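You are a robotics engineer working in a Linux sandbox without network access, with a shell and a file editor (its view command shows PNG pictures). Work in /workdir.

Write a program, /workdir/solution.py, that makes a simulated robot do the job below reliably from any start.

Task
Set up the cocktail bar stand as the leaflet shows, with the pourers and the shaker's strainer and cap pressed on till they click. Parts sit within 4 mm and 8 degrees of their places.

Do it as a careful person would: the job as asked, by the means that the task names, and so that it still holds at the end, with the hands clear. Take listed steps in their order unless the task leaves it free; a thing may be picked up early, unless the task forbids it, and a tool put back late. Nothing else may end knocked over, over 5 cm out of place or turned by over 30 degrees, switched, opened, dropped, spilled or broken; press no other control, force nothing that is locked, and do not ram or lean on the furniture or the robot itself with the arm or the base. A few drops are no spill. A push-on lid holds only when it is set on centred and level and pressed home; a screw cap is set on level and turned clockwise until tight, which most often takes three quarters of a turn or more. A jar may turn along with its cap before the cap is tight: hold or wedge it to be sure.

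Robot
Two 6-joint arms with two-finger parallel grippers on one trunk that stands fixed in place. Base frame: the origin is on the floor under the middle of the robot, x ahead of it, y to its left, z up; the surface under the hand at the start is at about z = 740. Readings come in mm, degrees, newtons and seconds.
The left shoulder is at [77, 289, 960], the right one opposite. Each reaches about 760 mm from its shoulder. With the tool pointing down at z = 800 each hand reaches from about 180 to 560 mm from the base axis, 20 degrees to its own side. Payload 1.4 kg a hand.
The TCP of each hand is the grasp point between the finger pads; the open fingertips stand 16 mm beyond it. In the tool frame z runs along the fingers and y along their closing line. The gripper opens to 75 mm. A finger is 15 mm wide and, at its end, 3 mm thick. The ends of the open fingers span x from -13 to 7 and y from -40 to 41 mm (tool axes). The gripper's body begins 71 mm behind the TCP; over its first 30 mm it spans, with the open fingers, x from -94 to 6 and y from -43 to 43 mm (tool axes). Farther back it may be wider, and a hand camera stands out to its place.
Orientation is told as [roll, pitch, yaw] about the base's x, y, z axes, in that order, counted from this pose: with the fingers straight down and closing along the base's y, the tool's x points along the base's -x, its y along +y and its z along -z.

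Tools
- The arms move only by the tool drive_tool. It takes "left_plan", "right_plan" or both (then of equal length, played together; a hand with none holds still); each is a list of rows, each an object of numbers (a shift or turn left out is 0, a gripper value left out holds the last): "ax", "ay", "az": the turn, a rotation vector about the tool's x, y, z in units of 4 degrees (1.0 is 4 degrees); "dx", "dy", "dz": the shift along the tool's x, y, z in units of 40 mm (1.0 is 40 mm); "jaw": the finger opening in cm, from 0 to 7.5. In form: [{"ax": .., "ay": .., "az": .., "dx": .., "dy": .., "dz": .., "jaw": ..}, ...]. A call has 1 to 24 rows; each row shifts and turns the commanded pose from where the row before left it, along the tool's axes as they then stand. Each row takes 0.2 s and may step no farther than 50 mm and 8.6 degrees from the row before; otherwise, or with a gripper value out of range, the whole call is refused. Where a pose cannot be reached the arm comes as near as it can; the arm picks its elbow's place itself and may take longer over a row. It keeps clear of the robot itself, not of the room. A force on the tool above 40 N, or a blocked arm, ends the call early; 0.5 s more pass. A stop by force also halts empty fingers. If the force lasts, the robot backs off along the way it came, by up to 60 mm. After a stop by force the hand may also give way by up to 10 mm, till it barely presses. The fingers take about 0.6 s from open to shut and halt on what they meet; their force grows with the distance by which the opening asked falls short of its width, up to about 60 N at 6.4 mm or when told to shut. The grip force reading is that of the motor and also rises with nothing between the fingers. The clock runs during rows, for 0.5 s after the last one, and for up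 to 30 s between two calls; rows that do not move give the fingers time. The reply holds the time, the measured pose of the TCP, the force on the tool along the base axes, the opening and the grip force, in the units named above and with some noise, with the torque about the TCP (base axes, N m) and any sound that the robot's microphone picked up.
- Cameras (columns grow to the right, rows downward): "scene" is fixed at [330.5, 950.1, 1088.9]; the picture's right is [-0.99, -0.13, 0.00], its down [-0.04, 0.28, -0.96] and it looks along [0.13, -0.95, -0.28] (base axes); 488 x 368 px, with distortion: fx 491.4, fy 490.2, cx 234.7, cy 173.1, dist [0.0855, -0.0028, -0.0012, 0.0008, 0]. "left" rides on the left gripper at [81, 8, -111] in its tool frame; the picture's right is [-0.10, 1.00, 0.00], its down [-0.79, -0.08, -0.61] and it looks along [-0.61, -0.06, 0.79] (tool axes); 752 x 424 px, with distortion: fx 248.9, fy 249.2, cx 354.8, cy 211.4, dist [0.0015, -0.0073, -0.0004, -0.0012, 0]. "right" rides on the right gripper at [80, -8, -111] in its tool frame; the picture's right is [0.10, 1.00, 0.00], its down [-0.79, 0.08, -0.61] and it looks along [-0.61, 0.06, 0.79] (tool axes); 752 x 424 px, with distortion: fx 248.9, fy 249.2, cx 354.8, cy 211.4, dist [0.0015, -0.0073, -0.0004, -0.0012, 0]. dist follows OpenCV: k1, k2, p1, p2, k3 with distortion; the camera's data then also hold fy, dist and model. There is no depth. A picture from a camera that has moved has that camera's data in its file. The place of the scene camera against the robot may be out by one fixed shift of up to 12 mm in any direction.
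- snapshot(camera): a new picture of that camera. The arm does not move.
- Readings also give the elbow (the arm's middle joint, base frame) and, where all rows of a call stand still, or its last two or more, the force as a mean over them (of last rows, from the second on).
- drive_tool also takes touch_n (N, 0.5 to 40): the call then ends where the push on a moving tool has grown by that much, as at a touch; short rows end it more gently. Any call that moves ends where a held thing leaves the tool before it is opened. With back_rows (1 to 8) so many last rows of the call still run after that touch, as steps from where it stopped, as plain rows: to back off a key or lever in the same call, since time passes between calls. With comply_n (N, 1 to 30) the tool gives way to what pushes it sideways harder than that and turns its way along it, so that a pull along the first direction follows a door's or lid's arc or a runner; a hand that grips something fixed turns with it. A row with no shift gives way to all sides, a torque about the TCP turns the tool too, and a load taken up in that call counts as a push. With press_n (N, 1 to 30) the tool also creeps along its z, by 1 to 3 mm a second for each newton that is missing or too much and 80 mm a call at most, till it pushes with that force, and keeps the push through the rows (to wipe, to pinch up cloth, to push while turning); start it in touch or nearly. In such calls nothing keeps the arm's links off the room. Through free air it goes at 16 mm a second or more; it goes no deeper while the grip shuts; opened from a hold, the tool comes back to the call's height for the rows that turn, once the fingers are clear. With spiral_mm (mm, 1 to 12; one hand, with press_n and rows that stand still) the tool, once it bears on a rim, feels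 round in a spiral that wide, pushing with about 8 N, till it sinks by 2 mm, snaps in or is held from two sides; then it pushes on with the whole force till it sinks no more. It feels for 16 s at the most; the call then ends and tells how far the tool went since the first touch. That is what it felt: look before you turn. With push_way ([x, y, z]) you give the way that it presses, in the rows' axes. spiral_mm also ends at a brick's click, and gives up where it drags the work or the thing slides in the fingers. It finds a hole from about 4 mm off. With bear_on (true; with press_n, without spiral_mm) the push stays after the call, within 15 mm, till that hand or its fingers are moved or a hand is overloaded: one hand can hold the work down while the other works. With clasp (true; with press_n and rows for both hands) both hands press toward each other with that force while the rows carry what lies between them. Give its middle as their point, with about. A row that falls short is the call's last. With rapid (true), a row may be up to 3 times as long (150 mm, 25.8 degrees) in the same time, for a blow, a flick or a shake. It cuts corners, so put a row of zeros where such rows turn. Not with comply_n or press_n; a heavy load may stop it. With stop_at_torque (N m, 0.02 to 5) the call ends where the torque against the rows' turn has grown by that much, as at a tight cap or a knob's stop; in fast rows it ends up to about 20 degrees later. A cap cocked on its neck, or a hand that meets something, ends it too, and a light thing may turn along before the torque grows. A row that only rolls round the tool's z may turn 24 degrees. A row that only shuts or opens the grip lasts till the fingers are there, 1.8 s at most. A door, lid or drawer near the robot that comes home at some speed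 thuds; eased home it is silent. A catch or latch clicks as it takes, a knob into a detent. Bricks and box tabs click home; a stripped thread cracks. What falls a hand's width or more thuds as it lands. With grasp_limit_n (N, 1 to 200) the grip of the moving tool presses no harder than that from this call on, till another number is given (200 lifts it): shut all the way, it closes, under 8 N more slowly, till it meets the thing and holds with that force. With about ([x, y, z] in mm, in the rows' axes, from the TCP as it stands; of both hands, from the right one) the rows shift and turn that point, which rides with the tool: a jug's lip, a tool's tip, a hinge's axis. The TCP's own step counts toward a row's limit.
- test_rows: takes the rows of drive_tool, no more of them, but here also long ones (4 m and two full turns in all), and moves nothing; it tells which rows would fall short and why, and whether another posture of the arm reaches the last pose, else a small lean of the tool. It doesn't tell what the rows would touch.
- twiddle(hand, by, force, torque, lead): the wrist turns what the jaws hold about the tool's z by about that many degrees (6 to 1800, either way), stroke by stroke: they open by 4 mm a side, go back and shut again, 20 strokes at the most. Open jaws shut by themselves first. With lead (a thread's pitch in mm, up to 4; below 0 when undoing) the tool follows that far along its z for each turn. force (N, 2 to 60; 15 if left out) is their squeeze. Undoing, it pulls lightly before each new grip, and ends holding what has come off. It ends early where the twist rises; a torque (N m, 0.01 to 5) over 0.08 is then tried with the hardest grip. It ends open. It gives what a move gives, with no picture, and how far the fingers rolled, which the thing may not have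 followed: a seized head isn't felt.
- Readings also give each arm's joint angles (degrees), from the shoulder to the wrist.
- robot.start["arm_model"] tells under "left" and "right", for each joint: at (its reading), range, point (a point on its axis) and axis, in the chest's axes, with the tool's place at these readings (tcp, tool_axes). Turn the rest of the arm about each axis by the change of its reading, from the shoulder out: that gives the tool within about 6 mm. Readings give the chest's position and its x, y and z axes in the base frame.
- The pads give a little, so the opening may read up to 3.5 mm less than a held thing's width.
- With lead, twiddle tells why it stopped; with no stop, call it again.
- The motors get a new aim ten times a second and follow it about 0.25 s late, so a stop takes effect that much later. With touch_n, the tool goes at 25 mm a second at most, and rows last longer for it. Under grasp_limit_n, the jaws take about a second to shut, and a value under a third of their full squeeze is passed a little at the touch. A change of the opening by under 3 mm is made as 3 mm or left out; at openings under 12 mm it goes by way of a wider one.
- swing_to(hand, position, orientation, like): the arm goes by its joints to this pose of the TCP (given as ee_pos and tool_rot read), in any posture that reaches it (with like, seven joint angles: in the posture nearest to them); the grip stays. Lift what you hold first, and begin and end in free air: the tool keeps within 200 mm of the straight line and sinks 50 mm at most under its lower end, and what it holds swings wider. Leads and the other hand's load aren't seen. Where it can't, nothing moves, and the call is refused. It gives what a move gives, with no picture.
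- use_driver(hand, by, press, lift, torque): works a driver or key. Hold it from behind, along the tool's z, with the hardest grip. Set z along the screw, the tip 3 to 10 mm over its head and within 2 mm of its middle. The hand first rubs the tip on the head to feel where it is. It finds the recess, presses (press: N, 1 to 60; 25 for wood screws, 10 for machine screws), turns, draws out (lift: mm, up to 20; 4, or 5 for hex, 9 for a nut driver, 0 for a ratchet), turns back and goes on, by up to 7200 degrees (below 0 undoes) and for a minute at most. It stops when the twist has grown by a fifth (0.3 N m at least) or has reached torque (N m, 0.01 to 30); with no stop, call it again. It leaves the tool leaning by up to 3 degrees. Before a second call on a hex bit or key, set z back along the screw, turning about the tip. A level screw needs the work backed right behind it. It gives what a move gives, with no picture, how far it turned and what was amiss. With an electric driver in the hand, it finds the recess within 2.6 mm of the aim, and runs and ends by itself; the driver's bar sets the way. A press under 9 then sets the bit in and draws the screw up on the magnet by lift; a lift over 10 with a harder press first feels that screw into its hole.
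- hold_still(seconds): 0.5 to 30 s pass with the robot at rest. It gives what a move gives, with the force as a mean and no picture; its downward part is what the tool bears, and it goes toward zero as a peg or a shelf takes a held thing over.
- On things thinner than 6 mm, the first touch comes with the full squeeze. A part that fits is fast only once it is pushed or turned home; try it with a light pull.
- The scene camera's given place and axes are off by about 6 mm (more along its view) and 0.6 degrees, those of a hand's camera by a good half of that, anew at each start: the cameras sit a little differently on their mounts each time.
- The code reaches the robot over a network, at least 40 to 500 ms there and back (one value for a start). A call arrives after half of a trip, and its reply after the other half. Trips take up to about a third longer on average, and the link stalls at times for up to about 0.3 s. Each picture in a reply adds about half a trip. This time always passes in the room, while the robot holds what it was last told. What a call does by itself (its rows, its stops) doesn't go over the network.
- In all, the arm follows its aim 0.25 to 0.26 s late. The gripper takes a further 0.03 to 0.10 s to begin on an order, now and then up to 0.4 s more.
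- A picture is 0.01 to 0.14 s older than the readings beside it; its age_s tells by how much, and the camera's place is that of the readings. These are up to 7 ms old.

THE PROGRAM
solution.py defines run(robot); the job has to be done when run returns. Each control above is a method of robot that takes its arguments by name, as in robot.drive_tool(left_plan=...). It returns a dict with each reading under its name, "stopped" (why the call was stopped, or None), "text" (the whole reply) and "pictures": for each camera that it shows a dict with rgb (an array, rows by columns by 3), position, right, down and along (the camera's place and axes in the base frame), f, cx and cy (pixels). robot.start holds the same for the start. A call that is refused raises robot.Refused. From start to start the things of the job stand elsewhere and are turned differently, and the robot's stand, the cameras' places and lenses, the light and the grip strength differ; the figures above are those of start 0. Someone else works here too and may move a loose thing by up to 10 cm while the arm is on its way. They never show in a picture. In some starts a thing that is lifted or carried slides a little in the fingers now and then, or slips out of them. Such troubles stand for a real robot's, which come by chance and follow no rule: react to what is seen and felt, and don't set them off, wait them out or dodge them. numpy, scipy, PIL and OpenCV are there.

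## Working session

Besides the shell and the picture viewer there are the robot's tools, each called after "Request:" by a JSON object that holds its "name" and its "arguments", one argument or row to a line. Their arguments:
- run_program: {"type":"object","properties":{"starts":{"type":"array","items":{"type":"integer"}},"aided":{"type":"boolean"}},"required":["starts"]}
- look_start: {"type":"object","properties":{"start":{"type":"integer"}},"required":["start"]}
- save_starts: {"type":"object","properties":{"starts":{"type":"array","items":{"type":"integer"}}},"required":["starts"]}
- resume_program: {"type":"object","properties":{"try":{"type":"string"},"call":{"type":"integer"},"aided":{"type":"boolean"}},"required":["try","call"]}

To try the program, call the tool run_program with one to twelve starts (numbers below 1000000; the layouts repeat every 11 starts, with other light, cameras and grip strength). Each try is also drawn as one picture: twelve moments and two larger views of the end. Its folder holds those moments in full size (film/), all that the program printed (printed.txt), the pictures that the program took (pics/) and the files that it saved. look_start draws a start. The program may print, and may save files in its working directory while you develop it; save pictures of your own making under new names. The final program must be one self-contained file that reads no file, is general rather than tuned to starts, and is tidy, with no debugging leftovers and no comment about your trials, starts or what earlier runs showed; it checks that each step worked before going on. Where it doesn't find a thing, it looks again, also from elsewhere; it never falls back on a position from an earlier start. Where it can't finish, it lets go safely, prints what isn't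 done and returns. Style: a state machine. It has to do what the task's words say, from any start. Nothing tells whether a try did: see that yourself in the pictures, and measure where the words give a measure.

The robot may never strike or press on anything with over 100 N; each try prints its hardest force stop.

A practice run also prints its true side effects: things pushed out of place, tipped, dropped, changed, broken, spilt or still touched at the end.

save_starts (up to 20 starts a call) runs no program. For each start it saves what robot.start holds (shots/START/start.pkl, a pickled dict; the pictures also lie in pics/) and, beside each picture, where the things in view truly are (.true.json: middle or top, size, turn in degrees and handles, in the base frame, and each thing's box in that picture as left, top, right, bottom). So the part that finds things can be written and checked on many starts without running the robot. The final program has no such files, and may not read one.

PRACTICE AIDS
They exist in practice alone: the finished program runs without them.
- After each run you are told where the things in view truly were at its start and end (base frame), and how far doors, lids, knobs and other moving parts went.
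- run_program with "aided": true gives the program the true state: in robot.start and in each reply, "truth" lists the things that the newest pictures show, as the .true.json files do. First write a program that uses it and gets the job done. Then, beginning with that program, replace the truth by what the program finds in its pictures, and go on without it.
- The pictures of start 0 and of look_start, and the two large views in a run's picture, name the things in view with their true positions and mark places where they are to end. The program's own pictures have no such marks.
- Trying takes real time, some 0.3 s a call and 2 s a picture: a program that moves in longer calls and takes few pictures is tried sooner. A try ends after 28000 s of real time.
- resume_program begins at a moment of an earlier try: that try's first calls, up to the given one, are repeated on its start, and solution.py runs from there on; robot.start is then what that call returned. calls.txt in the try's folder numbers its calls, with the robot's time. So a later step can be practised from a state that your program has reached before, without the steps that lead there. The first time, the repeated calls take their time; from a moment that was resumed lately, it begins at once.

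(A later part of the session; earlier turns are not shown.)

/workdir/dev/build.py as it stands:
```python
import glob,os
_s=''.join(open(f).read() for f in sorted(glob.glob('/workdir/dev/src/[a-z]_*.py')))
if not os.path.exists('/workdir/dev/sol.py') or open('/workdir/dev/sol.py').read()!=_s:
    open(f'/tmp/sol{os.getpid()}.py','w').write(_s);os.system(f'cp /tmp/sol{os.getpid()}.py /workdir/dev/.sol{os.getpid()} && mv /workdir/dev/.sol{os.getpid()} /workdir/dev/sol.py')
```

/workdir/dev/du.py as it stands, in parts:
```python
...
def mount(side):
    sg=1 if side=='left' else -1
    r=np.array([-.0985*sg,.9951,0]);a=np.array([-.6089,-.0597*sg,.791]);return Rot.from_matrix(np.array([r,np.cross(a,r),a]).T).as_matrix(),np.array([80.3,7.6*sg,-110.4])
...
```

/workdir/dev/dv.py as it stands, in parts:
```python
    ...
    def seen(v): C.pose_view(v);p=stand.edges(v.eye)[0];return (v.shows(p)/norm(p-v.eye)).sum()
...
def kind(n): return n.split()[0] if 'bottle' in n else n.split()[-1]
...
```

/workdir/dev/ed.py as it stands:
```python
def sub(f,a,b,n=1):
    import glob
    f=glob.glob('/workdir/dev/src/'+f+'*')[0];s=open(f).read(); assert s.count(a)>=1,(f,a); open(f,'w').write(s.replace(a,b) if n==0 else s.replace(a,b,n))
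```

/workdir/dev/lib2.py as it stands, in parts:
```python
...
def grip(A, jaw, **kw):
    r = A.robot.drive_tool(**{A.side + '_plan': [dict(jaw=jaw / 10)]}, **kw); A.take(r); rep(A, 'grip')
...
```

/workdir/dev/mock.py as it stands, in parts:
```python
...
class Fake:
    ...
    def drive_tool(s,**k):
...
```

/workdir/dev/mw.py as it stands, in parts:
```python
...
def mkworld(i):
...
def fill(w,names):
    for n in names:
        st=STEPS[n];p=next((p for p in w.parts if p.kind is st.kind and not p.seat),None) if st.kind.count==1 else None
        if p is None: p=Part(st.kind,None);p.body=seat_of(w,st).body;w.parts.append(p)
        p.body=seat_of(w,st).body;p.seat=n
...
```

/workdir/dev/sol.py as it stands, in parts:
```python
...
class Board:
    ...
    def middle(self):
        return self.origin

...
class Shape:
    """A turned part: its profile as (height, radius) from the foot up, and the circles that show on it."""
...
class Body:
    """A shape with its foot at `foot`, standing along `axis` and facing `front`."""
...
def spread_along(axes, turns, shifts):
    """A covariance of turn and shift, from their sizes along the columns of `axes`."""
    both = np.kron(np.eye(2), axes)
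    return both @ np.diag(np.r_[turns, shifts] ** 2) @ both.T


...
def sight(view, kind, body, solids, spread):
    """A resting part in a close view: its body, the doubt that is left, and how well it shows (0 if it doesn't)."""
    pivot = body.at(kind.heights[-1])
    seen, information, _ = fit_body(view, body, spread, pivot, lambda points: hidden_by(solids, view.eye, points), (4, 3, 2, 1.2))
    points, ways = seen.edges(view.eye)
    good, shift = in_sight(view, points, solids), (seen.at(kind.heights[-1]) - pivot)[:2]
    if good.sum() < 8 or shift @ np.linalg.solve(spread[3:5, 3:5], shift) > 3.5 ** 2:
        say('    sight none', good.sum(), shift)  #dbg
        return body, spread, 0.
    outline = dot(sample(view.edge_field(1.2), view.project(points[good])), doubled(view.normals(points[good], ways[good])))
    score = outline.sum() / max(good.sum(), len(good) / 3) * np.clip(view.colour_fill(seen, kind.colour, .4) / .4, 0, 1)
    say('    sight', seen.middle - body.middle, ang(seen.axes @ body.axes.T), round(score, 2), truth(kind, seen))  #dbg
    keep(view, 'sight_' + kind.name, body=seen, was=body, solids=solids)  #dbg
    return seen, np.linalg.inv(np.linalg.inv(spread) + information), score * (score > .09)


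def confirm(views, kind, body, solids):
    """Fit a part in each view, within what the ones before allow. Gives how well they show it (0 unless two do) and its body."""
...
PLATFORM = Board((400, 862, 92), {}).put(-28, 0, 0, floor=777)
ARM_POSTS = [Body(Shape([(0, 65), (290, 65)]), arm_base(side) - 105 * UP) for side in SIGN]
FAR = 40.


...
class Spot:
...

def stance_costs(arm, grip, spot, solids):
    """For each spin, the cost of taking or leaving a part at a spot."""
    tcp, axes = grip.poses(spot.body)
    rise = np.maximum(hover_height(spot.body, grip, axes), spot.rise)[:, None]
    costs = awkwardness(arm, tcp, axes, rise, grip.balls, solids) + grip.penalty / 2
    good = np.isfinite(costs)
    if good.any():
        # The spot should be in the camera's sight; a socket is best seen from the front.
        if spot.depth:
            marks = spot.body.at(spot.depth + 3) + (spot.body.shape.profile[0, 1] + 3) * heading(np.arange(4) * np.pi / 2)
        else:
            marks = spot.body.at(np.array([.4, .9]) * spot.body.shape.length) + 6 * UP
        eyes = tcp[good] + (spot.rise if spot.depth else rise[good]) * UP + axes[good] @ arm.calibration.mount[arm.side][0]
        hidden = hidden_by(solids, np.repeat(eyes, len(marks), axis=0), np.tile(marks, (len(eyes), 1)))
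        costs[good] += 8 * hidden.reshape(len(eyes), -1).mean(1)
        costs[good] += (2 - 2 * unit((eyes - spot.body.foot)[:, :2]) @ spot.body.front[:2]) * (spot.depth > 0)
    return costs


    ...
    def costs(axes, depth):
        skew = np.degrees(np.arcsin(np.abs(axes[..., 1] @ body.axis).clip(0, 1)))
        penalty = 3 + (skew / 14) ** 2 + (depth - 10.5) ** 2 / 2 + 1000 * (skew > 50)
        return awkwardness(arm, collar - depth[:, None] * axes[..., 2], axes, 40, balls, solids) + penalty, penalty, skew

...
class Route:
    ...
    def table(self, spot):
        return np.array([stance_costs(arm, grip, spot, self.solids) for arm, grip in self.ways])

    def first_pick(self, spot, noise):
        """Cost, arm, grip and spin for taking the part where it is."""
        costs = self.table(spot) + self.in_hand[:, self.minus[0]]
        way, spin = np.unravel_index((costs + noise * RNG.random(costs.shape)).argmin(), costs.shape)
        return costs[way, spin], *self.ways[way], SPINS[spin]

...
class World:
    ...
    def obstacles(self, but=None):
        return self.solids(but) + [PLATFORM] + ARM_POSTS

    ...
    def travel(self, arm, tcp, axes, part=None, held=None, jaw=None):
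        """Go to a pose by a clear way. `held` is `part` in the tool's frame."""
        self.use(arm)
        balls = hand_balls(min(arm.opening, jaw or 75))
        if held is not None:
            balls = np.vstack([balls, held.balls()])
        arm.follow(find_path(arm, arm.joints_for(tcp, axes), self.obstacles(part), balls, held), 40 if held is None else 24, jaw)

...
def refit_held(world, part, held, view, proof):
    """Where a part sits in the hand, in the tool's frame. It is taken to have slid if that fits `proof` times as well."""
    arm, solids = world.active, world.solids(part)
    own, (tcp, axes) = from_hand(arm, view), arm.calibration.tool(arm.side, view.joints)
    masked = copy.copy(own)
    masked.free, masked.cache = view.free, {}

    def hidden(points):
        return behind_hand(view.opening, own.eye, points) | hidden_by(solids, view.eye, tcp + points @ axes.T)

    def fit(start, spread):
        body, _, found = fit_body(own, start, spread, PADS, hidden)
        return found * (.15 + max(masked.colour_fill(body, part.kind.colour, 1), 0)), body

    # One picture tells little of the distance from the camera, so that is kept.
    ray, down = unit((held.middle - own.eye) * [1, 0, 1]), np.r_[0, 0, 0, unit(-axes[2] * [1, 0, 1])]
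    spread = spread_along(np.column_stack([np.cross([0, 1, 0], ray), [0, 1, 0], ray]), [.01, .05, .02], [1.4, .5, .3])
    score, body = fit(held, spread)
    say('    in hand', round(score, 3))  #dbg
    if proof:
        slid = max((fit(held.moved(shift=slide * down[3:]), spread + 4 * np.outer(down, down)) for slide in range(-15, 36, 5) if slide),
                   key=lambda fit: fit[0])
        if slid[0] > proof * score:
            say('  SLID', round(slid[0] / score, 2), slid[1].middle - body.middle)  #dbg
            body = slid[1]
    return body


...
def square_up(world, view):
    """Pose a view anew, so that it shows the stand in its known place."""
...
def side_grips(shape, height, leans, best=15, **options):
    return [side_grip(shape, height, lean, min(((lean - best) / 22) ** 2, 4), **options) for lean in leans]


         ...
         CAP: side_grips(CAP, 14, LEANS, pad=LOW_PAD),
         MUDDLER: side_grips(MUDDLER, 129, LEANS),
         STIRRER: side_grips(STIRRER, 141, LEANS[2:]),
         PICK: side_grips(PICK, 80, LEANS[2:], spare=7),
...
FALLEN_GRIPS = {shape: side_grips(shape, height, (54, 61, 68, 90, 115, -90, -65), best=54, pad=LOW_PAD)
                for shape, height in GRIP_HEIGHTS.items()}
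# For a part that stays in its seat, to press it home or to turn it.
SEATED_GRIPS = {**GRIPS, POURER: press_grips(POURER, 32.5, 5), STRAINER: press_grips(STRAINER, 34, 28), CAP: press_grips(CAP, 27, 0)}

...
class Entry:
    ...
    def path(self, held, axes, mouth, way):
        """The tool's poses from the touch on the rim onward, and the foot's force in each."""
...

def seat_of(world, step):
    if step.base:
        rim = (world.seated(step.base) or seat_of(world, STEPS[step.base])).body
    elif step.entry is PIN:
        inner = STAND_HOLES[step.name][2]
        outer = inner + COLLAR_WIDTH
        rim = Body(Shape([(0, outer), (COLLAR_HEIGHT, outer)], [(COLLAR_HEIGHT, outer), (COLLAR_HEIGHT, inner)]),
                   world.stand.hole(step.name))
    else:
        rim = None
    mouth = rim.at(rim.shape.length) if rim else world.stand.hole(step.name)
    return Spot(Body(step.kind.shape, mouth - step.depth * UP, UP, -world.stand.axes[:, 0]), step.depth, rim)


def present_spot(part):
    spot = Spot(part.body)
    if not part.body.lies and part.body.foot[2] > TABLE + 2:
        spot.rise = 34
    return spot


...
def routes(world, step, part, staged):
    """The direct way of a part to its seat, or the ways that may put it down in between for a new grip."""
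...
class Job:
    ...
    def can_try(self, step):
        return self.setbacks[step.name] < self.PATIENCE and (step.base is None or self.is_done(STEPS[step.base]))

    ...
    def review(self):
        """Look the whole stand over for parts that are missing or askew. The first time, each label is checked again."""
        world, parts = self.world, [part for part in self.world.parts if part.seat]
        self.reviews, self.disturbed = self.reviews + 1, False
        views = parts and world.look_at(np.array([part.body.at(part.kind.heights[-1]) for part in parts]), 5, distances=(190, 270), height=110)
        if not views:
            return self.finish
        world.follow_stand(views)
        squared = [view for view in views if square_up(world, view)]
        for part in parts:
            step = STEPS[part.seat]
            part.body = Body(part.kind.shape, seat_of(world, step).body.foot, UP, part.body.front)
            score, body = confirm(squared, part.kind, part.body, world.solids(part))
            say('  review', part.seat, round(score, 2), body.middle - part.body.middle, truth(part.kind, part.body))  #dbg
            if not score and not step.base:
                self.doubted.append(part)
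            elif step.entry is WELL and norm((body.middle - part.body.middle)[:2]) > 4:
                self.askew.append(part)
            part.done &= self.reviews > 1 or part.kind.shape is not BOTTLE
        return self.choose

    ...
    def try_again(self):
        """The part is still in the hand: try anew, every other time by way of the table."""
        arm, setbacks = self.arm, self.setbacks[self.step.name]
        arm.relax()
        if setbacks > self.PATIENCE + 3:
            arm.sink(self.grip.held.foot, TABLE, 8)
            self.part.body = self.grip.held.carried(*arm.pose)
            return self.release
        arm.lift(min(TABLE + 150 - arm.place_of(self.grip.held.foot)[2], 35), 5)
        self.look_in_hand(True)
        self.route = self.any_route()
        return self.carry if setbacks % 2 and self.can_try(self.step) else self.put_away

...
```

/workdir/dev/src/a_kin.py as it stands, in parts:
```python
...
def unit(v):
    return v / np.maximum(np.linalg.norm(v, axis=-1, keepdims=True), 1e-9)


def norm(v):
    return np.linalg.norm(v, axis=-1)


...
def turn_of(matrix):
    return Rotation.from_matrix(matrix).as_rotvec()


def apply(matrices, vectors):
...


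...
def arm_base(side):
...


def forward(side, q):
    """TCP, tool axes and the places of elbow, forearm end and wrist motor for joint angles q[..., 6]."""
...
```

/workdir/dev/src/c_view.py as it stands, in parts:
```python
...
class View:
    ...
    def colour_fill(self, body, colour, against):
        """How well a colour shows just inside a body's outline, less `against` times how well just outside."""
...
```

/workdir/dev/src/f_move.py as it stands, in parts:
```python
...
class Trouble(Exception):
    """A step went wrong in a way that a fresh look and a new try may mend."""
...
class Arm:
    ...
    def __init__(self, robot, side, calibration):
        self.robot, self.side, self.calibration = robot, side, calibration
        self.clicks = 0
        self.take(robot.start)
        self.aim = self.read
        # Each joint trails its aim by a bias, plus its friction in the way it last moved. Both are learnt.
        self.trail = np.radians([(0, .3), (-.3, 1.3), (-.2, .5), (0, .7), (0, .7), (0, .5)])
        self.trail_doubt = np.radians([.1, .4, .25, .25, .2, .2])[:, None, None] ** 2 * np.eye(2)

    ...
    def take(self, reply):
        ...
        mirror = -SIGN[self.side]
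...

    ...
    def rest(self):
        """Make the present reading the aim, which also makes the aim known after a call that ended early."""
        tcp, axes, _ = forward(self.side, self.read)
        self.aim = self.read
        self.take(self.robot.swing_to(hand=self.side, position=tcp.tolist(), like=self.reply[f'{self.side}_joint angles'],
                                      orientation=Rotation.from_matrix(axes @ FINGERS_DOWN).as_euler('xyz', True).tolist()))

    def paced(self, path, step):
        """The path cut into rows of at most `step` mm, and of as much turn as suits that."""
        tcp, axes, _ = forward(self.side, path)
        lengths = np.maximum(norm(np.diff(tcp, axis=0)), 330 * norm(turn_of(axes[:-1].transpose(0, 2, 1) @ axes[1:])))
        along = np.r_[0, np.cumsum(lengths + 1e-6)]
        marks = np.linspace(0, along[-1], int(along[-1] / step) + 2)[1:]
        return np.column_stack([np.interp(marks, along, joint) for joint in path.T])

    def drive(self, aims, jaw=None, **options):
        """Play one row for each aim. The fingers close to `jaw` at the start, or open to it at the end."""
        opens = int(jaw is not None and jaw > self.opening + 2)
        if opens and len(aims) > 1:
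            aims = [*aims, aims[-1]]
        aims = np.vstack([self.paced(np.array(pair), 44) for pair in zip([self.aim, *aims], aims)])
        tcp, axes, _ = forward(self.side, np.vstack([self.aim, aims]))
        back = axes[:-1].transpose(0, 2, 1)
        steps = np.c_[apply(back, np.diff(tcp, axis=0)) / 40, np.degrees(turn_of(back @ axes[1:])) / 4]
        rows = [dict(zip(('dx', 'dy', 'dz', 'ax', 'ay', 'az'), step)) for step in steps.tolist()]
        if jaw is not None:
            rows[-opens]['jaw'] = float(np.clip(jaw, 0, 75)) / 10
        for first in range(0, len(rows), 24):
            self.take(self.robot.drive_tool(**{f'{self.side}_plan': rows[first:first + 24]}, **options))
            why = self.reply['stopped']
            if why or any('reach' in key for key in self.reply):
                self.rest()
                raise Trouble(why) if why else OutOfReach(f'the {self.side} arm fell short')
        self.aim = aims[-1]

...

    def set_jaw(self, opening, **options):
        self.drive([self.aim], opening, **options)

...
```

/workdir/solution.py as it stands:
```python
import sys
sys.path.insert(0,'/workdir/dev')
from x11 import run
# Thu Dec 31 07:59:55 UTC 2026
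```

```bash
cd /workdir/dev; cp -r src src_bak4; cat ed.py; cat > t.py <<'E'
from ed import sub
sub('f','''        self.clicks = 0
''','''        self.clicks = self.rows = 0
''')
sub('f','''        """Make the present reading the aim, which also makes the aim known after a call that ended early."""
        tcp, axes, _ = forward(self.side, self.read)
        self.aim = self.read
''','''        """Make the present reading the aim. The aim is only reckoned from the rows, so it drifts, and a stop loses it."""
        tcp, axes, _ = forward(self.side, self.read)
        aim = self.read
''')
sub('f','''.as_euler('xyz', True).tolist()))
''','''.as_euler('xyz', True).tolist()))
        self.aim, self.rows = aim, 0

    def regain(self, path):
        """Rest after a call that ended early. Hard by the robot's own body that is refused, so first go back along the path."""
        for _ in range(4):
            try:
                return self.rest()
            except self.robot.Refused:
                self.aim, back = self.read, path[max(norm(path - self.read).argmin() - 1, 0)]
                self.play(self.rows_for([back])[:24])
                self.aim = back
''')
sub('f','''    def drive(self, aims, jaw=None, **options):
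''','''    def rows_for(self, aims):
        aims = np.vstack([self.aim, *(self.paced(np.array(pair), 44) for pair in zip([self.aim, *aims], aims))])
        tcp, axes, _ = forward(self.side, aims)
        back = axes[:-1].transpose(0, 2, 1)
        steps = np.c_[apply(back, np.diff(tcp, axis=0)) / 40, np.degrees(turn_of(back @ axes[1:])) / 4]
        return [dict(zip(('dx', 'dy', 'dz', 'ax', 'ay', 'az'), step)) for step in steps.tolist()]

    def play(self, rows):
        self.rows += len(rows)
        self.take(self.robot.drive_tool(**{f'{self.side}_plan': rows}))

    def drive(self, aims, jaw=None):
''')
sub('f','''        aims = np.vstack([self.paced(np.array(pair), 44) for pair in zip([self.aim, *aims], aims)])
        tcp, axes, _ = forward(self.side, np.vstack([self.aim, aims]))
        back = axes[:-1].transpose(0, 2, 1)
        steps = np.c_[apply(back, np.diff(tcp, axis=0)) / 40, np.degrees(turn_of(back @ axes[1:])) / 4]
        rows = [dict(zip(('dx', 'dy', 'dz', 'ax', 'ay', 'az'), step)) for step in steps.tolist()]
''','''        rows = self.rows_for(aims)
''')
sub('f','''            self.take(self.robot.drive_tool(**{f'{self.side}_plan': rows[first:first + 24]}, **options))
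''','''            self.play(rows[first:first + 24])
''')
sub('f','''                self.rest()
                raise Trouble(why)''','''                self.regain(np.vstack([self.aim, aims]))
                raise Trouble(why)''')
sub('f','''    def set_jaw(self, opening, **options):
        self.drive([self.aim], opening, **options)''','''    def set_jaw(self, opening):
        self.drive([self.aim], opening)''')
sub('g','''ARM_POSTS = [Body(Shape([(0, 65), (290, 65)]), arm_base(side) - 105 * UP) for side in SIGN]
''','''ARM_POSTS = [Body(Shape([(0, 65), (290, 65)]), arm_base(side) - 105 * UP) for side in SIGN]
TRUNK = Body(Shape([(0, 130), (600, 130)]), [-120, 0, 800])
''')
sub('i','[PLATFORM] + ARM_POSTS','[PLATFORM, TRUNK, *ARM_POSTS]')
sub('i','''        self.use(arm)
        balls = hand''','''        self.use(arm)
        if arm.rows > 100:
            with contextlib.suppress(arm.robot.Refused):
                arm.rest()
        balls = hand''')
sub('j','''    # One picture tells little of the distance from the camera, so that is kept.
    ray, down = unit((held.middle - own.eye) * [1, 0, 1]), np.r_[0, 0, 0, unit(-axes[2] * [1, 0, 1])]
    spread = spread_along(np.column_stack([np.cross([0, 1, 0], ray), [0, 1, 0], ray]), [.01, .05, .02], [1.4, .5, .3])
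''','''    down, spread = np.r_[0, 0, 0, unit(-axes[2] * [1, 0, 1])], spread_along(np.eye(3), [.015, .02, .015], [1.8, .5, 1.8])
''')
sub('j',"round(slid[0] / score, 2)","round(slid[0] / (score + 1e-6), 2)")
sub('h','''        costs[good] += (2 - 2 * unit((eyes - spot.body.foot)[:, :2]) @ spot.body.front[:2]) * (spot.depth > 0)
''','''        if spot.depth:
            costs[good] += 2 - 2 * unit((eyes - spot.body.foot)[:, :2]) @ spot.body.front[:2] + foot_out_of_sight(arm, grip)
''')
sub('h','''def stance_costs(''','''def foot_out_of_sight(arm, grip):
    """The cost of holding a part so that its foot is near the picture's border or beyond."""
    eye, axes = arm.calibration.mount[arm.side]
    _, low, ahead = (grip.held.foot - eye) @ axes
    return max(np.degrees(np.arctan2(abs(low), ahead)) - 31, 0) ** 2 / 3


def stance_costs(''')
sub('k','''                for shape, height in GRIP_HEIGHTS.items()}
''','''                for shape, height in GRIP_HEIGHTS.items()}
FALLEN_GRIPS[STIRRER] += side_grips(STIRRER, 72, (61, 68), best=40, pad=(-1., 0., 12.5))
''')
sub('e','''    score = outline.sum() / max(good.sum(), len(good) / 3) * np.clip(view.colour_fill(seen, kind.colour, .4) / .4, 0, 1)
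''','''    score = outline.sum() / max(good.sum(), len(good) / 3)
    if kind.shape is STIRRER:
        # Any straight edge mimics the rod, so the ball has to show too.
        ball = norm(points[good] - seen.at(kind.heights[-1])) < 9
        score = min(score, outline[ball].sum() / max(ball.sum(), 8) - .08)
    score *= np.clip(view.colour_fill(seen, kind.colour, .4) / .4, 0, 1)
''')
sub('l','''        return self.carry if setbacks % 2 and self.can_try(self.step) else self.put_away''',
'''        return self.carry if self.can_try(self.step) and (setbacks % 2 or self.step.entry is PIN) else self.put_away''')
sub('l','''        squared = [view for view in views if square_up(world, view)]
''','''        squared, offsets = [view for view in views if square_up(world, view)], {}
''')
sub('l','''            if not score and not step.base:
                self.doubted.append(part)
            elif step.entry is WELL and norm((body.middle - part.body.middle)[:2]) > 4:
                self.askew.append(part)
            part.done &= self.reviews > 1 or part.kind.shape is not BOTTLE
''','''            offsets[part.seat] = norm((body.middle - part.body.middle)[:2])
            if score < .6 and not step.base:
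                self.doubted.append(part)
            part.done &= self.reviews > 1 or part.kind.shape is not BOTTLE
        self.askew = [part for part in parts if STEPS[part.seat].entry is WELL and part not in self.doubted
                      and all(offsets.get(name, np.inf) > 4 for name in stack_on(part.seat))]
''')
sub('k','''def seat_of(''','''def stack_on(name):
    """The names of a step and of those whose parts ride on its part."""
    return [name] + [above for step in STEPS.values() if step.base == name for above in stack_on(step.name)]


def seat_of(''')
E
./py t.py; grep -n "options" src/f_move.py; cat mw.py; grep -n "def colour_fill" -A3 src/c_view.py | head -5
```

```text
def sub(f,a,b,n=1):
    import glob
    f=glob.glob('/workdir/dev/src/'+f+'*')[0];s=open(f).read(); assert s.count(a)>=1,(f,a); open(f,'w').write(s.replace(a,b) if n==0 else s.replace(a,b,n))
"""offline worlds from truth"""
from dv import *
import harness,mock
from harness import dump,undump
def mkworld(i):
    f=f'/tmp/fix{i}.pkl';F=mock.Fake(i);R=harness.proxy(F);job=Job(R);w=job.world
    if not os.path.exists(f):
        C,V,T=load(i);st=C.stand;fx=[st,find_rack(V,st),find_leaflet(V,st),*find_bystanders(V,st)]
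        L={v.side:copy.copy(v) for v in V}
        for v in L.values(): v.cache={}
        C.sightings=None;dump((C,fx,T,L),f)
    C,fx,T,L=undump(f);w.calibration=C;w.stand,w.rack,w.leaflet=fx[:3];w.fixtures=fx;w.lenses=L;w.stand.yaw=C.state[2]
    for a in w.arms: a.calibration=C
    for t in T:
        k=KINDS.get(t['kind'])
        if k:
            b=k.resting(k.lies,TABLE if k.lies else k.floor,np.radians(t['yaw']));b=b.moved(shift=np.r_[t['xy']-b.middle[:2],0])
            if k.shape is BOTTLE: b=Body(BOTTLE,b.foot,UP,heading(np.radians(t['yaw']-90.)))
            w.parts.append(Part(k,b))
    return job,w
def fill(w,names):
    for n in names:
        st=STEPS[n];p=next((p for p in w.parts if p.kind is st.kind and not p.seat),None) if st.kind.count==1 else None
        if p is None: p=Part(st.kind,None);p.body=seat_of(w,st).body;w.parts.append(p)
        p.body=seat_of(w,st).body;p.seat=n
if __name__=='__main__':
  sol.say=lambda *a:0
  for i in map(int,sys.argv[1:]):
    job,w=mkworld(i);sol.say=lambda *a:print(*a[1:],end=' | ') if a[-1]>6 else 0;print(i,[walled_in(w,p) for p in w.parts].count(True),flush=True)
92:    def colour_fill(self, body, colour, against):
93-        """How well a colour shows just inside a body's outline, less `against` times how well just outside."""
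94-        if colour == 'steel':
95-            return .25
```

```bash
cd /workdir/dev; python3 - <<'E'
from ed import sub
sub('e',"max(ball.sum(), 8) - .08)","max(ball.sum(), 8))")
E
cat > t.py <<'E'
from mw import *
sol.say=lambda *a:0
names=list(STEPS)
for i in range(11):
    job,w=mkworld(i);out=[]
    for n in ('stirrer','muddler'):
        job,w=mkworld(i);w.parts=[p for p in w.parts if p.kind.name!='pourer'];fill(w,names[:names.index(n)]);st=STEPS[n];p=next(p for p in w.parts if p.kind is st.kind)
        r=routes(w,st,p,False);c,arm,g,spin=r.first_pick(present_spot(p),0)
        tab=(r.table(present_spot(p)).min(1)+r.costs[0].min(1)).reshape(2,-1).min(0)
        out.append(f'{n} {p.body.middle[:2].round()} {c:.1f} {arm.side} lean {np.degrees(np.arcsin(-g.held.axis[0])):.0f} {tab[-4:].round()}')
    print(i,' | '.join(out))
E
./py t.py
```

```text
0 stirrer [ 507. -266.] 1.9 right lean 20 [ 2.  7. 28. 53.] | muddler [ 525. -331.] 5.2 right lean 30 [ 5.  5. 20. 38.]
1 stirrer [ 502. -352.] 1.7 right lean 20 [ 2.  9. 34. 62.] | muddler [ 493. -419.] 3.3 right lean 20 [ 3.  6. 25. 46.]
2 stirrer [ 576. -395.] 4.6 right lean 20 [ 5.  6. 24. 46.] | muddler [ 571. -463.] 4.8 right lean 30 [11.  5. 16. 33.]
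3 stirrer [ 513. -336.] 1.8 right lean 20 [ 2. 10. 35. 63.] | muddler [ 498. -402.] 3.7 right lean 20 [ 4.  7. 25. 47.]
4 stirrer [ 514. -207.] 4.0 right lean 20 [ 4.  6. 26. 50.] | muddler [ 508. -274.] 14.2 right lean 30 [inf 14. 21. 38.]
5 stirrer [ 582. -188.] 7.0 right lean 30 [inf  7. 25. 47.] | muddler [ 582. -255.] 24.2 right lean 40 [inf inf 24. 37.]
6 stirrer [ 577. -280.] 4.8 right lean 20 [ 5.  9. 31. 58.] | muddler [ 585. -347.] 9.3 right lean 30 [inf  9. 23. 43.]
7 stirrer [ 636. -264.] 30.5 right lean 40 [inf inf 30. 56.] | muddler [ 628. -330.] 12.3 right lean 30 [inf 12. 22. 42.]
8 stirrer [ 562. -253.] 4.4 right lean 30 [ 5.  4. 19. 39.] | muddler [ 551. -320.] 15.6 right lean 40 [inf inf 16. 31.]
9 stirrer [ 641. -237.] 27.5 right lean 40 [inf inf 28. 51.] | muddler [ 640. -305.] 21.7 right lean 40 [inf inf 22. 38.]
10 stirrer [ 618. -241.] 10.6 right lean 30 [inf 11. 30. 55.] | muddler [ 611. -308.] 43.1 right lean 47 [inf inf 52. 43.]
```

```bash
cd /workdir/dev; python3 - <<'E'
from ed import sub
sub('h','''    _, low, ahead = (grip.held.foot - eye) @ axes
    return max(np.degrees(np.arctan2(abs(low), ahead)) - 31, 0) ** 2 / 3''','''    _, low, ahead = (grip.held.foot - eye) @ axes
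    return max(np.degrees(np.arctan2(abs(low) - grip.held.shape.profile[0, 1], ahead)) - 32, 0) ** 2 / 2''')
sub('k','''FALLEN_GRIPS[STIRRER] += side_grips(STIRRER, 72, (61, 68), best=40, pad=(-1., 0., 12.5))
''','')
sub('k','''side_grips(STIRRER, 141, LEANS[2:]),''','''side_grips(STIRRER, 141, (0, 10, 20, 26, 32)) + side_grips(STIRRER, 72, (61, 68), pad=(-1., 0., 12.)),''')
sub('k','''side_grips(MUDDLER, 129, LEANS),''','''side_grips(MUDDLER, 129, (*LEANS, 35)),''')
E
sed -i 's/tab\[-4:\]/tab[-5:]/' t.py; ./py t.py
```

```text
0 stirrer [ 507. -266.] 1.9 right lean 20 [2. 2. 8. 7. 7.] | muddler [ 525. -331.] 3.8 right lean 30 [ 5.  4.  9. 25.  4.]
1 stirrer [ 502. -352.] 1.7 right lean 20 [ 2.  3. 12.  7.  9.] | muddler [ 493. -419.] 3.3 right lean 20 [ 3.  3. 13. 33.  5.]
2 stirrer [ 576. -395.] 2.4 right lean 26 [5. 2. 7. 7. 8.] | muddler [ 571. -463.] 4.0 right lean 30 [11.  4.  7. 20.  4.]
3 stirrer [ 513. -336.] 1.8 right lean 20 [ 2.  3. 13.  8. 10.] | muddler [ 498. -402.] 3.4 right lean 30 [ 4.  3. 13. 34.  6.]
4 stirrer [ 514. -207.] 2.7 right lean 26 [4. 3. 8. 7. 7.] | muddler [ 508. -274.] 7.4 right lean 35 [inf 13. 11. 25.  7.]
5 stirrer [ 582. -188.] 5.5 right lean 26 [inf  5.  8.  7.  7.] | muddler [ 582. -255.] 15.1 right lean 40 [inf inf 15. 25. inf]
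6 stirrer [ 577. -280.] 3.3 right lean 26 [ 5.  3. 11.  7.  7.] | muddler [ 585. -347.] 7.0 right lean 30 [inf  7. 12. 30.  7.]
7 stirrer [ 636. -264.] 6.8 right lean 61 [inf inf 15.  7.  7.] | muddler [ 628. -330.] 7.8 right lean 35 [inf 10. 11. 29.  8.]
8 stirrer [ 562. -253.] 3.0 right lean 26 [5. 3. 5. 7. 8.] | muddler [ 551. -320.] 7.8 right lean 35 [inf inf  8. 19.  8.]
9 stirrer [ 641. -237.] 6.9 right lean 61 [inf inf 20.  7.  7.] | muddler [ 640. -305.] 10.2 right lean 35 [inf inf 12. 26. 10.]
10 stirrer [ 618. -241.] 7.2 right lean 61 [inf 31. 11.  7.  7.] | muddler [ 611. -308.] 29.8 right lean 47 [inf inf 41. 30. inf]
```

```bash
cd /workdir/dev; ls; wc -l src/*.py; cat use.sh; cat x7.py | head -120
```

```text
__pycache__
ag.py
ba.py
ba_007_start4.pkl
build.py
cal.pkl
crop.py
du.py
dv.py
e1.py
e2.py
e3.py
e4.py
e5.py
e6.py
ed.py
fitarm.py
fitstand.py
harness.py
ih.py
kin0.py
lg.sh
lib0.py
lib1.py
lib2.py
m.py
mkcal.py
mock.py
mont.py
mw.py
ov.py
pk.py
pl.py
pool.py
pool2.py
pv.py
py
sn.py
sol.py
src
src_bak1
src_bak2
src_bak3
src_bak4
st.py
st_007_start4.pkl
sw.py
t.py
t1.py
t2.py
t3.py
t4.py
t5.py
tl.py
tr.py
truecam.py
use.sh
x1.py
x10.py
x11.py
x2.py
x3.py
x4.py
x5.py
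x6.py
x7.py
x8.py
x9.py
   118 src/a_kin.py
   290 src/b_shapes.py
   174 src/c_view.py
   164 src/d_calib.py
   232 src/e_find.py
   246 src/f_move.py
    68 src/g_room.py
   160 src/h_plan.py
   248 src/i_world.py
   138 src/j_handle.py
   151 src/k_job.py
   473 src/l_machine.py
  2462 total
#!/bin/bash
cd /workdir/dev && python3 build.py && python3 -c "import $1" && printf "import sys\nsys.path.insert(0,'/workdir/dev')\nfrom $1 import run\n# $(date)\n" > ../solution.py
from harness import *
import harness
ONLY=None
def run(robot,only=None,res=None,cap=2200):
    R=proxy(robot);job=Job(R);state=job.survey
    if res: job,state=resume(R,*res)
    if only:
        for k in STEPS: job.setbacks[k]=0 if any(k.startswith(o) for o in only) else job.PATIENCE
    t0=time.process_time()
    while state and R.n<cap:
        if state.__name__ in('plan','search','recover','finish'): mark(R,job,state)
        else: print(f'[{R.n} {R.clock:.0f}s] {state.__name__}')
        try: state=state()
        except (Trouble,robot.Refused) as e:
            print('TROUBLE',end=' ');state=job.note(e)
        except Exception as e:
            print('CRASH',traceback.format_exc()[-900:]);state=job.note(e)
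    import resource;print('cpu',round(time.process_time()-t0),'mem',resource.getrusage(0).ru_maxrss//1000)
    harness.summary(R,job)
```

```bash
cd /workdir/dev; ./use.sh x7; (time ./py mock.py 036_start3 65 3 0) 2>&1 | tail -25 | cut -c1-200
```

```text
None 65 choose
Traceback (most recent call last):
  File "/workdir/dev/mock.py", line 61, in <module>
    try: state=state()
               ~~~~~^^
  File "/workdir/dev/sol.py", line 2102, in approach
    world.travel(self.arm, tcp + hover_height(part.body, self.grip, axes) * UP, axes, jaw=self.grip.opening)
    ~~~~~~~~~~~~^^^^^^^^^^^^^^^^^^^^^^^^^^^^^^^^^^^^^^^^^^^^^^^^^^^^^^^^^^^^^^^^^^^^^^^^^^^^^^^^^^^^^^^^^^^^
  File "/workdir/dev/sol.py", line 1506, in travel
    self.use(arm)
    ~~~~~~~~^^^^^
  File "/workdir/dev/sol.py", line 1498, in use
    self.park()
    ~~~~~~~~~^^
  File "/workdir/dev/sol.py", line 1502, in park
    self.travel(self.active, *own_pose(self.active.side, *PARK), jaw=75)
    ~~~~~~~~~~~^^^^^^^^^^^^^^^^^^^^^^^^^^^^^^^^^^^^^^^^^^^^^^^^^^^^^^^^^
  File "/workdir/dev/sol.py", line 1507, in travel
    if arm.rows > 100:
       ^^^^^^^^
AttributeError: 'Arm' object has no attribute 'rows'

real	0m18.215s
user	0m19.066s
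sys	0m0.994s
```

```bash
cd /workdir/dev; cat mock.py; cat harness.py
```

```text
"""smoke test: perfect arm, fake vision"""
from harness import *
import harness,x7,random
class Fake:
    class Refused(Exception): pass
    def __init__(s,i):
        s.start=pickle.load(open(f'/workdir/shots/{i}/start.pkl','rb'));s.job=None;s.w={k:75. for k in SIGN};s.clock=0;s.fail=0
    def bind(s,job): s.job=job;s.q={a.side:a.aim.copy() for a in job.world.arms};s.arm={a.side:a for a in job.world.arms}
    def reply(s,**k):
        r=dict(stopped=None,text='',clock=s.clock,**k)
        for side,q in s.q.items():
            p,A,_=forward(side,q);m=-SIGN[side];d=np.degrees(q)
            r.update({f'{side}_ee_pos':p.tolist(),f'{side}_tool_rot':Rotation.from_matrix(A@FINGERS_DOWN).as_euler('xyz',True).tolist(),f'{side}_width':s.w[side],f'{side}_contact_force':[0,0,0],f'{side}_joint angles':[m*d[0],d[1],0,d[2],d[3],90-m*d[4],m*d[5]]})
        return r
    def swing_to(s,**k): return s.reply()
    def drive_tool(s,**k):
        side='left' if 'left_plan' in k else 'right';p,A,_=forward(side,s.q[side]);j=s.job
        for r in k[side+'_plan']:
            assert np.isfinite(list(r.values())).all()
            p=p+A@[40*r['dx'],40*r['dy'],40*r['dz']];A=A@turn(np.radians([4*r['ax'],4*r['ay'],4*r['az']]));s.clock+=.2
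            if 'jaw' in r: s.w[side]=r['jaw']*10 if r['jaw'] else j.grip.width-1
        q=inverse(side,p,A);assert np.isfinite(q).all();s.q[side]=q
        r=s.reply(heard='snap' if random.random()<.2 else None)
        if random.random()<s.fail:
            r['stopped']='fake';s.arm[side].trail[:,0]=0
            if random.random()<.5: s.w[side]=0;r=s.reply();r['stopped']='slip'
        return r
    def snapshot(s,camera):
        pic=dict(s.start['pictures'][camera]);p,A,_=forward(camera,s.q[camera]);t,M=s.job.world.calibration.told_mount[camera];B=A@M
        pic.update(position=p+A@t,right=B[:,0],down=B[:,1],along=B[:,2]);return dict(pictures={camera:pic})
def rebuild(R,run_,n):
    old,_=resume(R,run_,n);job=Job(R);w=job.world=old.world
    for b in [p.body for p in w.parts]+w.fixtures[3:]:
        if not hasattr(b.shape,'stands'): b.shape.__init__(b.shape.profile)
    w.parts=[Part(p.kind,Body(p.kind.shape,p.body.foot,p.body.axis,p.body.front)) for p in w.parts]
    w.strayed=set();w.stand.yaw=w.calibration.state[2];job.to_fetch=[p for p in w.parts if p.kind.shape is POURER][:1]
    w.fixtures[3:]=[Body(b.shape,b.foot) for b in w.fixtures[3:]]
    return job
if __name__=='__main__':
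    run_,n,i=sys.argv[1],sys.argv[2],int(sys.argv[3]);F=Fake(i);R=proxy(F);job=rebuild(R,run_,n);state=job.choose;F.bind(job);F.fail=float(sys.argv[4])
    for a in job.world.arms: a.loading=lambda f,p:0*a.read;a.read=a.aim.copy();a.trail[:]=[0,.003];a.learn_friction=lambda *a:0
    sol.keep=lambda *a,**k:0
    if len(sys.argv)<6: sol.say=lambda *a:0
    ss=sol.sight
    def sight(v,k,b,*a):
        _,sp,_=ss(v,k,b,*a);return b,sp,.5*(random.random()>F.fail*3)
    sol.sight=sight
    rh=sol.refit_held;sol.refit_held=lambda w,p,h,v,*a:(rh(w,p,h,v,*a) and h)
    rt=sol.refit_tip;sol.refit_tip=lambda a,h,v:(rt(a,h,v) and h)
    fp=sol.find_place;sol.find_place=lambda w,p,s,h,v:fp(w,p,s,h,v) and s.body
    sl=sol.sight_label;sol.sight_label=lambda w,p:sl(w,p) and p.body.moved(turn(random.choice([0,0,.1])*UP),0,p.body.foot)
    def find_parts(views,postures,area,solids):
        x,y=np.mean(area,1);p=random.choice(postures[:2])
        if x>400: x,y=330,-330
        return [(1.,p.kind,random.choice(p.bodies).moved(shift=[x+dx,y+dy,0])) for dx,dy in RNG.normal(0,40,(4,2))]
    sol.find_parts=find_parts
    L=[]
    while state:
        L.append(state.__name__)
        if state.__name__=='choose': print(job.step and job.step.name,R.n,' '.join(L));L=[]
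        try: state=state()
        except Trouble as e: state=job.note(e)
import sys,os,pickle,time,traceback
sys.path.insert(0,'/workdir/dev')
from sol import *
import sol
np.set_printoptions(precision=1,suppress=True,linewidth=170)
class Proxy:
    def __init__(s,robot): s._r=robot;s.n=0;s.start=robot.start;s.Refused=robot.Refused;s.log=[];s.truth={};s.clock=0;s.note(robot.start)
    def note(s,r):
        s.clock=r.get('clock',s.clock);s.last_truth=r.get('truth') or getattr(s,'last_truth',None)
        if r.get('truth'): s.log.append((s.n,s.clock,[(t['name'],t['centre'],t['tilt'],t['yaw']) for t in r['truth']]))
    def __getattr__(s,k):
        if k.startswith('_'): raise AttributeError(k)
        f=getattr(s._r,k)
        def call(**kw):
            s.n+=1;r=f(**kw);s.note(r)
            if k!='snapshot':
                ex={a:b for a,b in r.items() if b and type(s._r).__name__!='Fake' and not any(w in a for w in ('ee_pos','tool_rot','contact_force','wrist_torque','width','joint angles','elbow','chest','truth','text','stops so far','pictures','clock','allow','gripper_force','mean'))}
                if ex: print('   ! call',s.n,k,ex)
            return r
        return call
class Pk(pickle.Pickler):
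    def persistent_id(s,o):
        if isinstance(o,Proxy): return 'robot'
        if isinstance(o,Kind): return 'K'+o.name
        if isinstance(o,Shape): return next(('S'+k.name for k in KINDS.values() if k.shape is o),None)
def dump(o,name):
    with open(name,'wb') as f: Pk(f).dump(o)
def undump(name,robot=None):
    u=pickle.Unpickler(open(name,'rb'));u.persistent_load=lambda i: robot if i=='robot' else KINDS[i[1:]] if i[0]=='K' else KINDS[i[1:]].shape
    return u.load()
def checkpoint(R,o,tag):
    dump((R.n,o),f'cp_{tag}.pkl');print(f'CHECKPOINT {tag} call {R.n} clock {R.clock}')
def restore(R,run,tag):
    R.n,o=undump(f'/workdir/runs/{run}/cp_{tag}.pkl',R);return o
def keep(view,tag,**extra):
    v=copy.copy(view);v.cache={};v.truth=truth.R.last_truth;v.call=truth.R.n;v.__dict__.update(extra);os.makedirs('views',exist_ok=True);keep.n+=1
    dump(v,f'views/{keep.n:03d}_{tag}.pkl')
keep.n=0
def tkind(n): return n.split()[0] if 'bottle' in n else n.split()[-1]
def truth_of(R,kind,near=None):
    L=[t for t in R.last_truth or [] if tkind(t['name'])==kind]
    if near is not None: L=sorted(L,key=lambda t:norm(np.array(t['centre'])-near))[:1]
    return [(t['centre'],'tilt',t['tilt'],'yaw',t['yaw'],t['foot_top_z']) for t in L]

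def ang(R): return np.degrees(turn_of(R))
def perr(arm,tcp,axes,point=np.zeros(3)):
    p,A=arm.pose;return (p+A@point-tcp-axes@point).round(1),ang(A@axes.T).round(1)
def truth(kind,body):
    L=[t for t in truth.R.last_truth or [] if tkind(t['name'])==kind.name]
    if not L: return ''
    t=min(L,key=lambda t:norm(np.array(t['centre'])-body.middle));return f"T{(np.array(t['centre'])-body.middle).round().astype(int).tolist()} z{t['foot_top_z']} tilt{t['tilt']} yaw{t['yaw']}"
def say(*a): print(*a)
for _k in ('ang','perr','truth','say','keep'): setattr(sol,_k,globals()[_k])
class Pk(Pk):
    def persistent_id(s,o):
        if isinstance(o,Step): return 'T'+o.name
        if isinstance(o,Shape) and not any(k.shape is o for k in KINDS.values()): return None
        return super().persistent_id(o)
def undump(name,robot=None):
    u=pickle.Unpickler(open(name,'rb'));u.persistent_load=lambda i: robot if i=='robot' else KINDS[i[1:]] if i[0]=='K' else STEPS[i[1:]] if i[0]=='T' else KINDS[i[1:]].shape
    return u.load()
def proxy(robot): truth.R=Proxy(robot);return truth.R
def resume(R,run,n):
    R.n,(job,state)=undump(f'/workdir/runs/{run}/cps/{n}.pkl',R);return job,getattr(job,state)
def mark(R,job,state):
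    os.makedirs('cps',exist_ok=True);dump((R.n,(job,state.__name__)),f'cps/{R.n}.pkl');print(f'[{R.n} {R.clock:.0f}s] {state.__name__}')

def summary(R,job):
    pickle.dump(R.log,open('truthlog.pkl','wb'))
    print('setbacks',{k:v for k,v in job.setbacks.items() if v},'calls',R.n,'clock',R.clock)
    print('.'*2400)
import contextlib
@contextlib.contextmanager
def quiet():
    a,b=sol.say,sol.keep;n=[0]
    def k(*x,**y):
        n[0]+=1
        if n[0]<=3: b(*x,**y)
    sol.say,sol.keep=(lambda *x:0),k
    try: yield
    finally: sol.say,sol.keep=a,b
sol.quiet=quiet
_confirm=sol.confirm
def confirm(*a):
    with quiet(): return _confirm(*a)
sol.confirm=confirm
```

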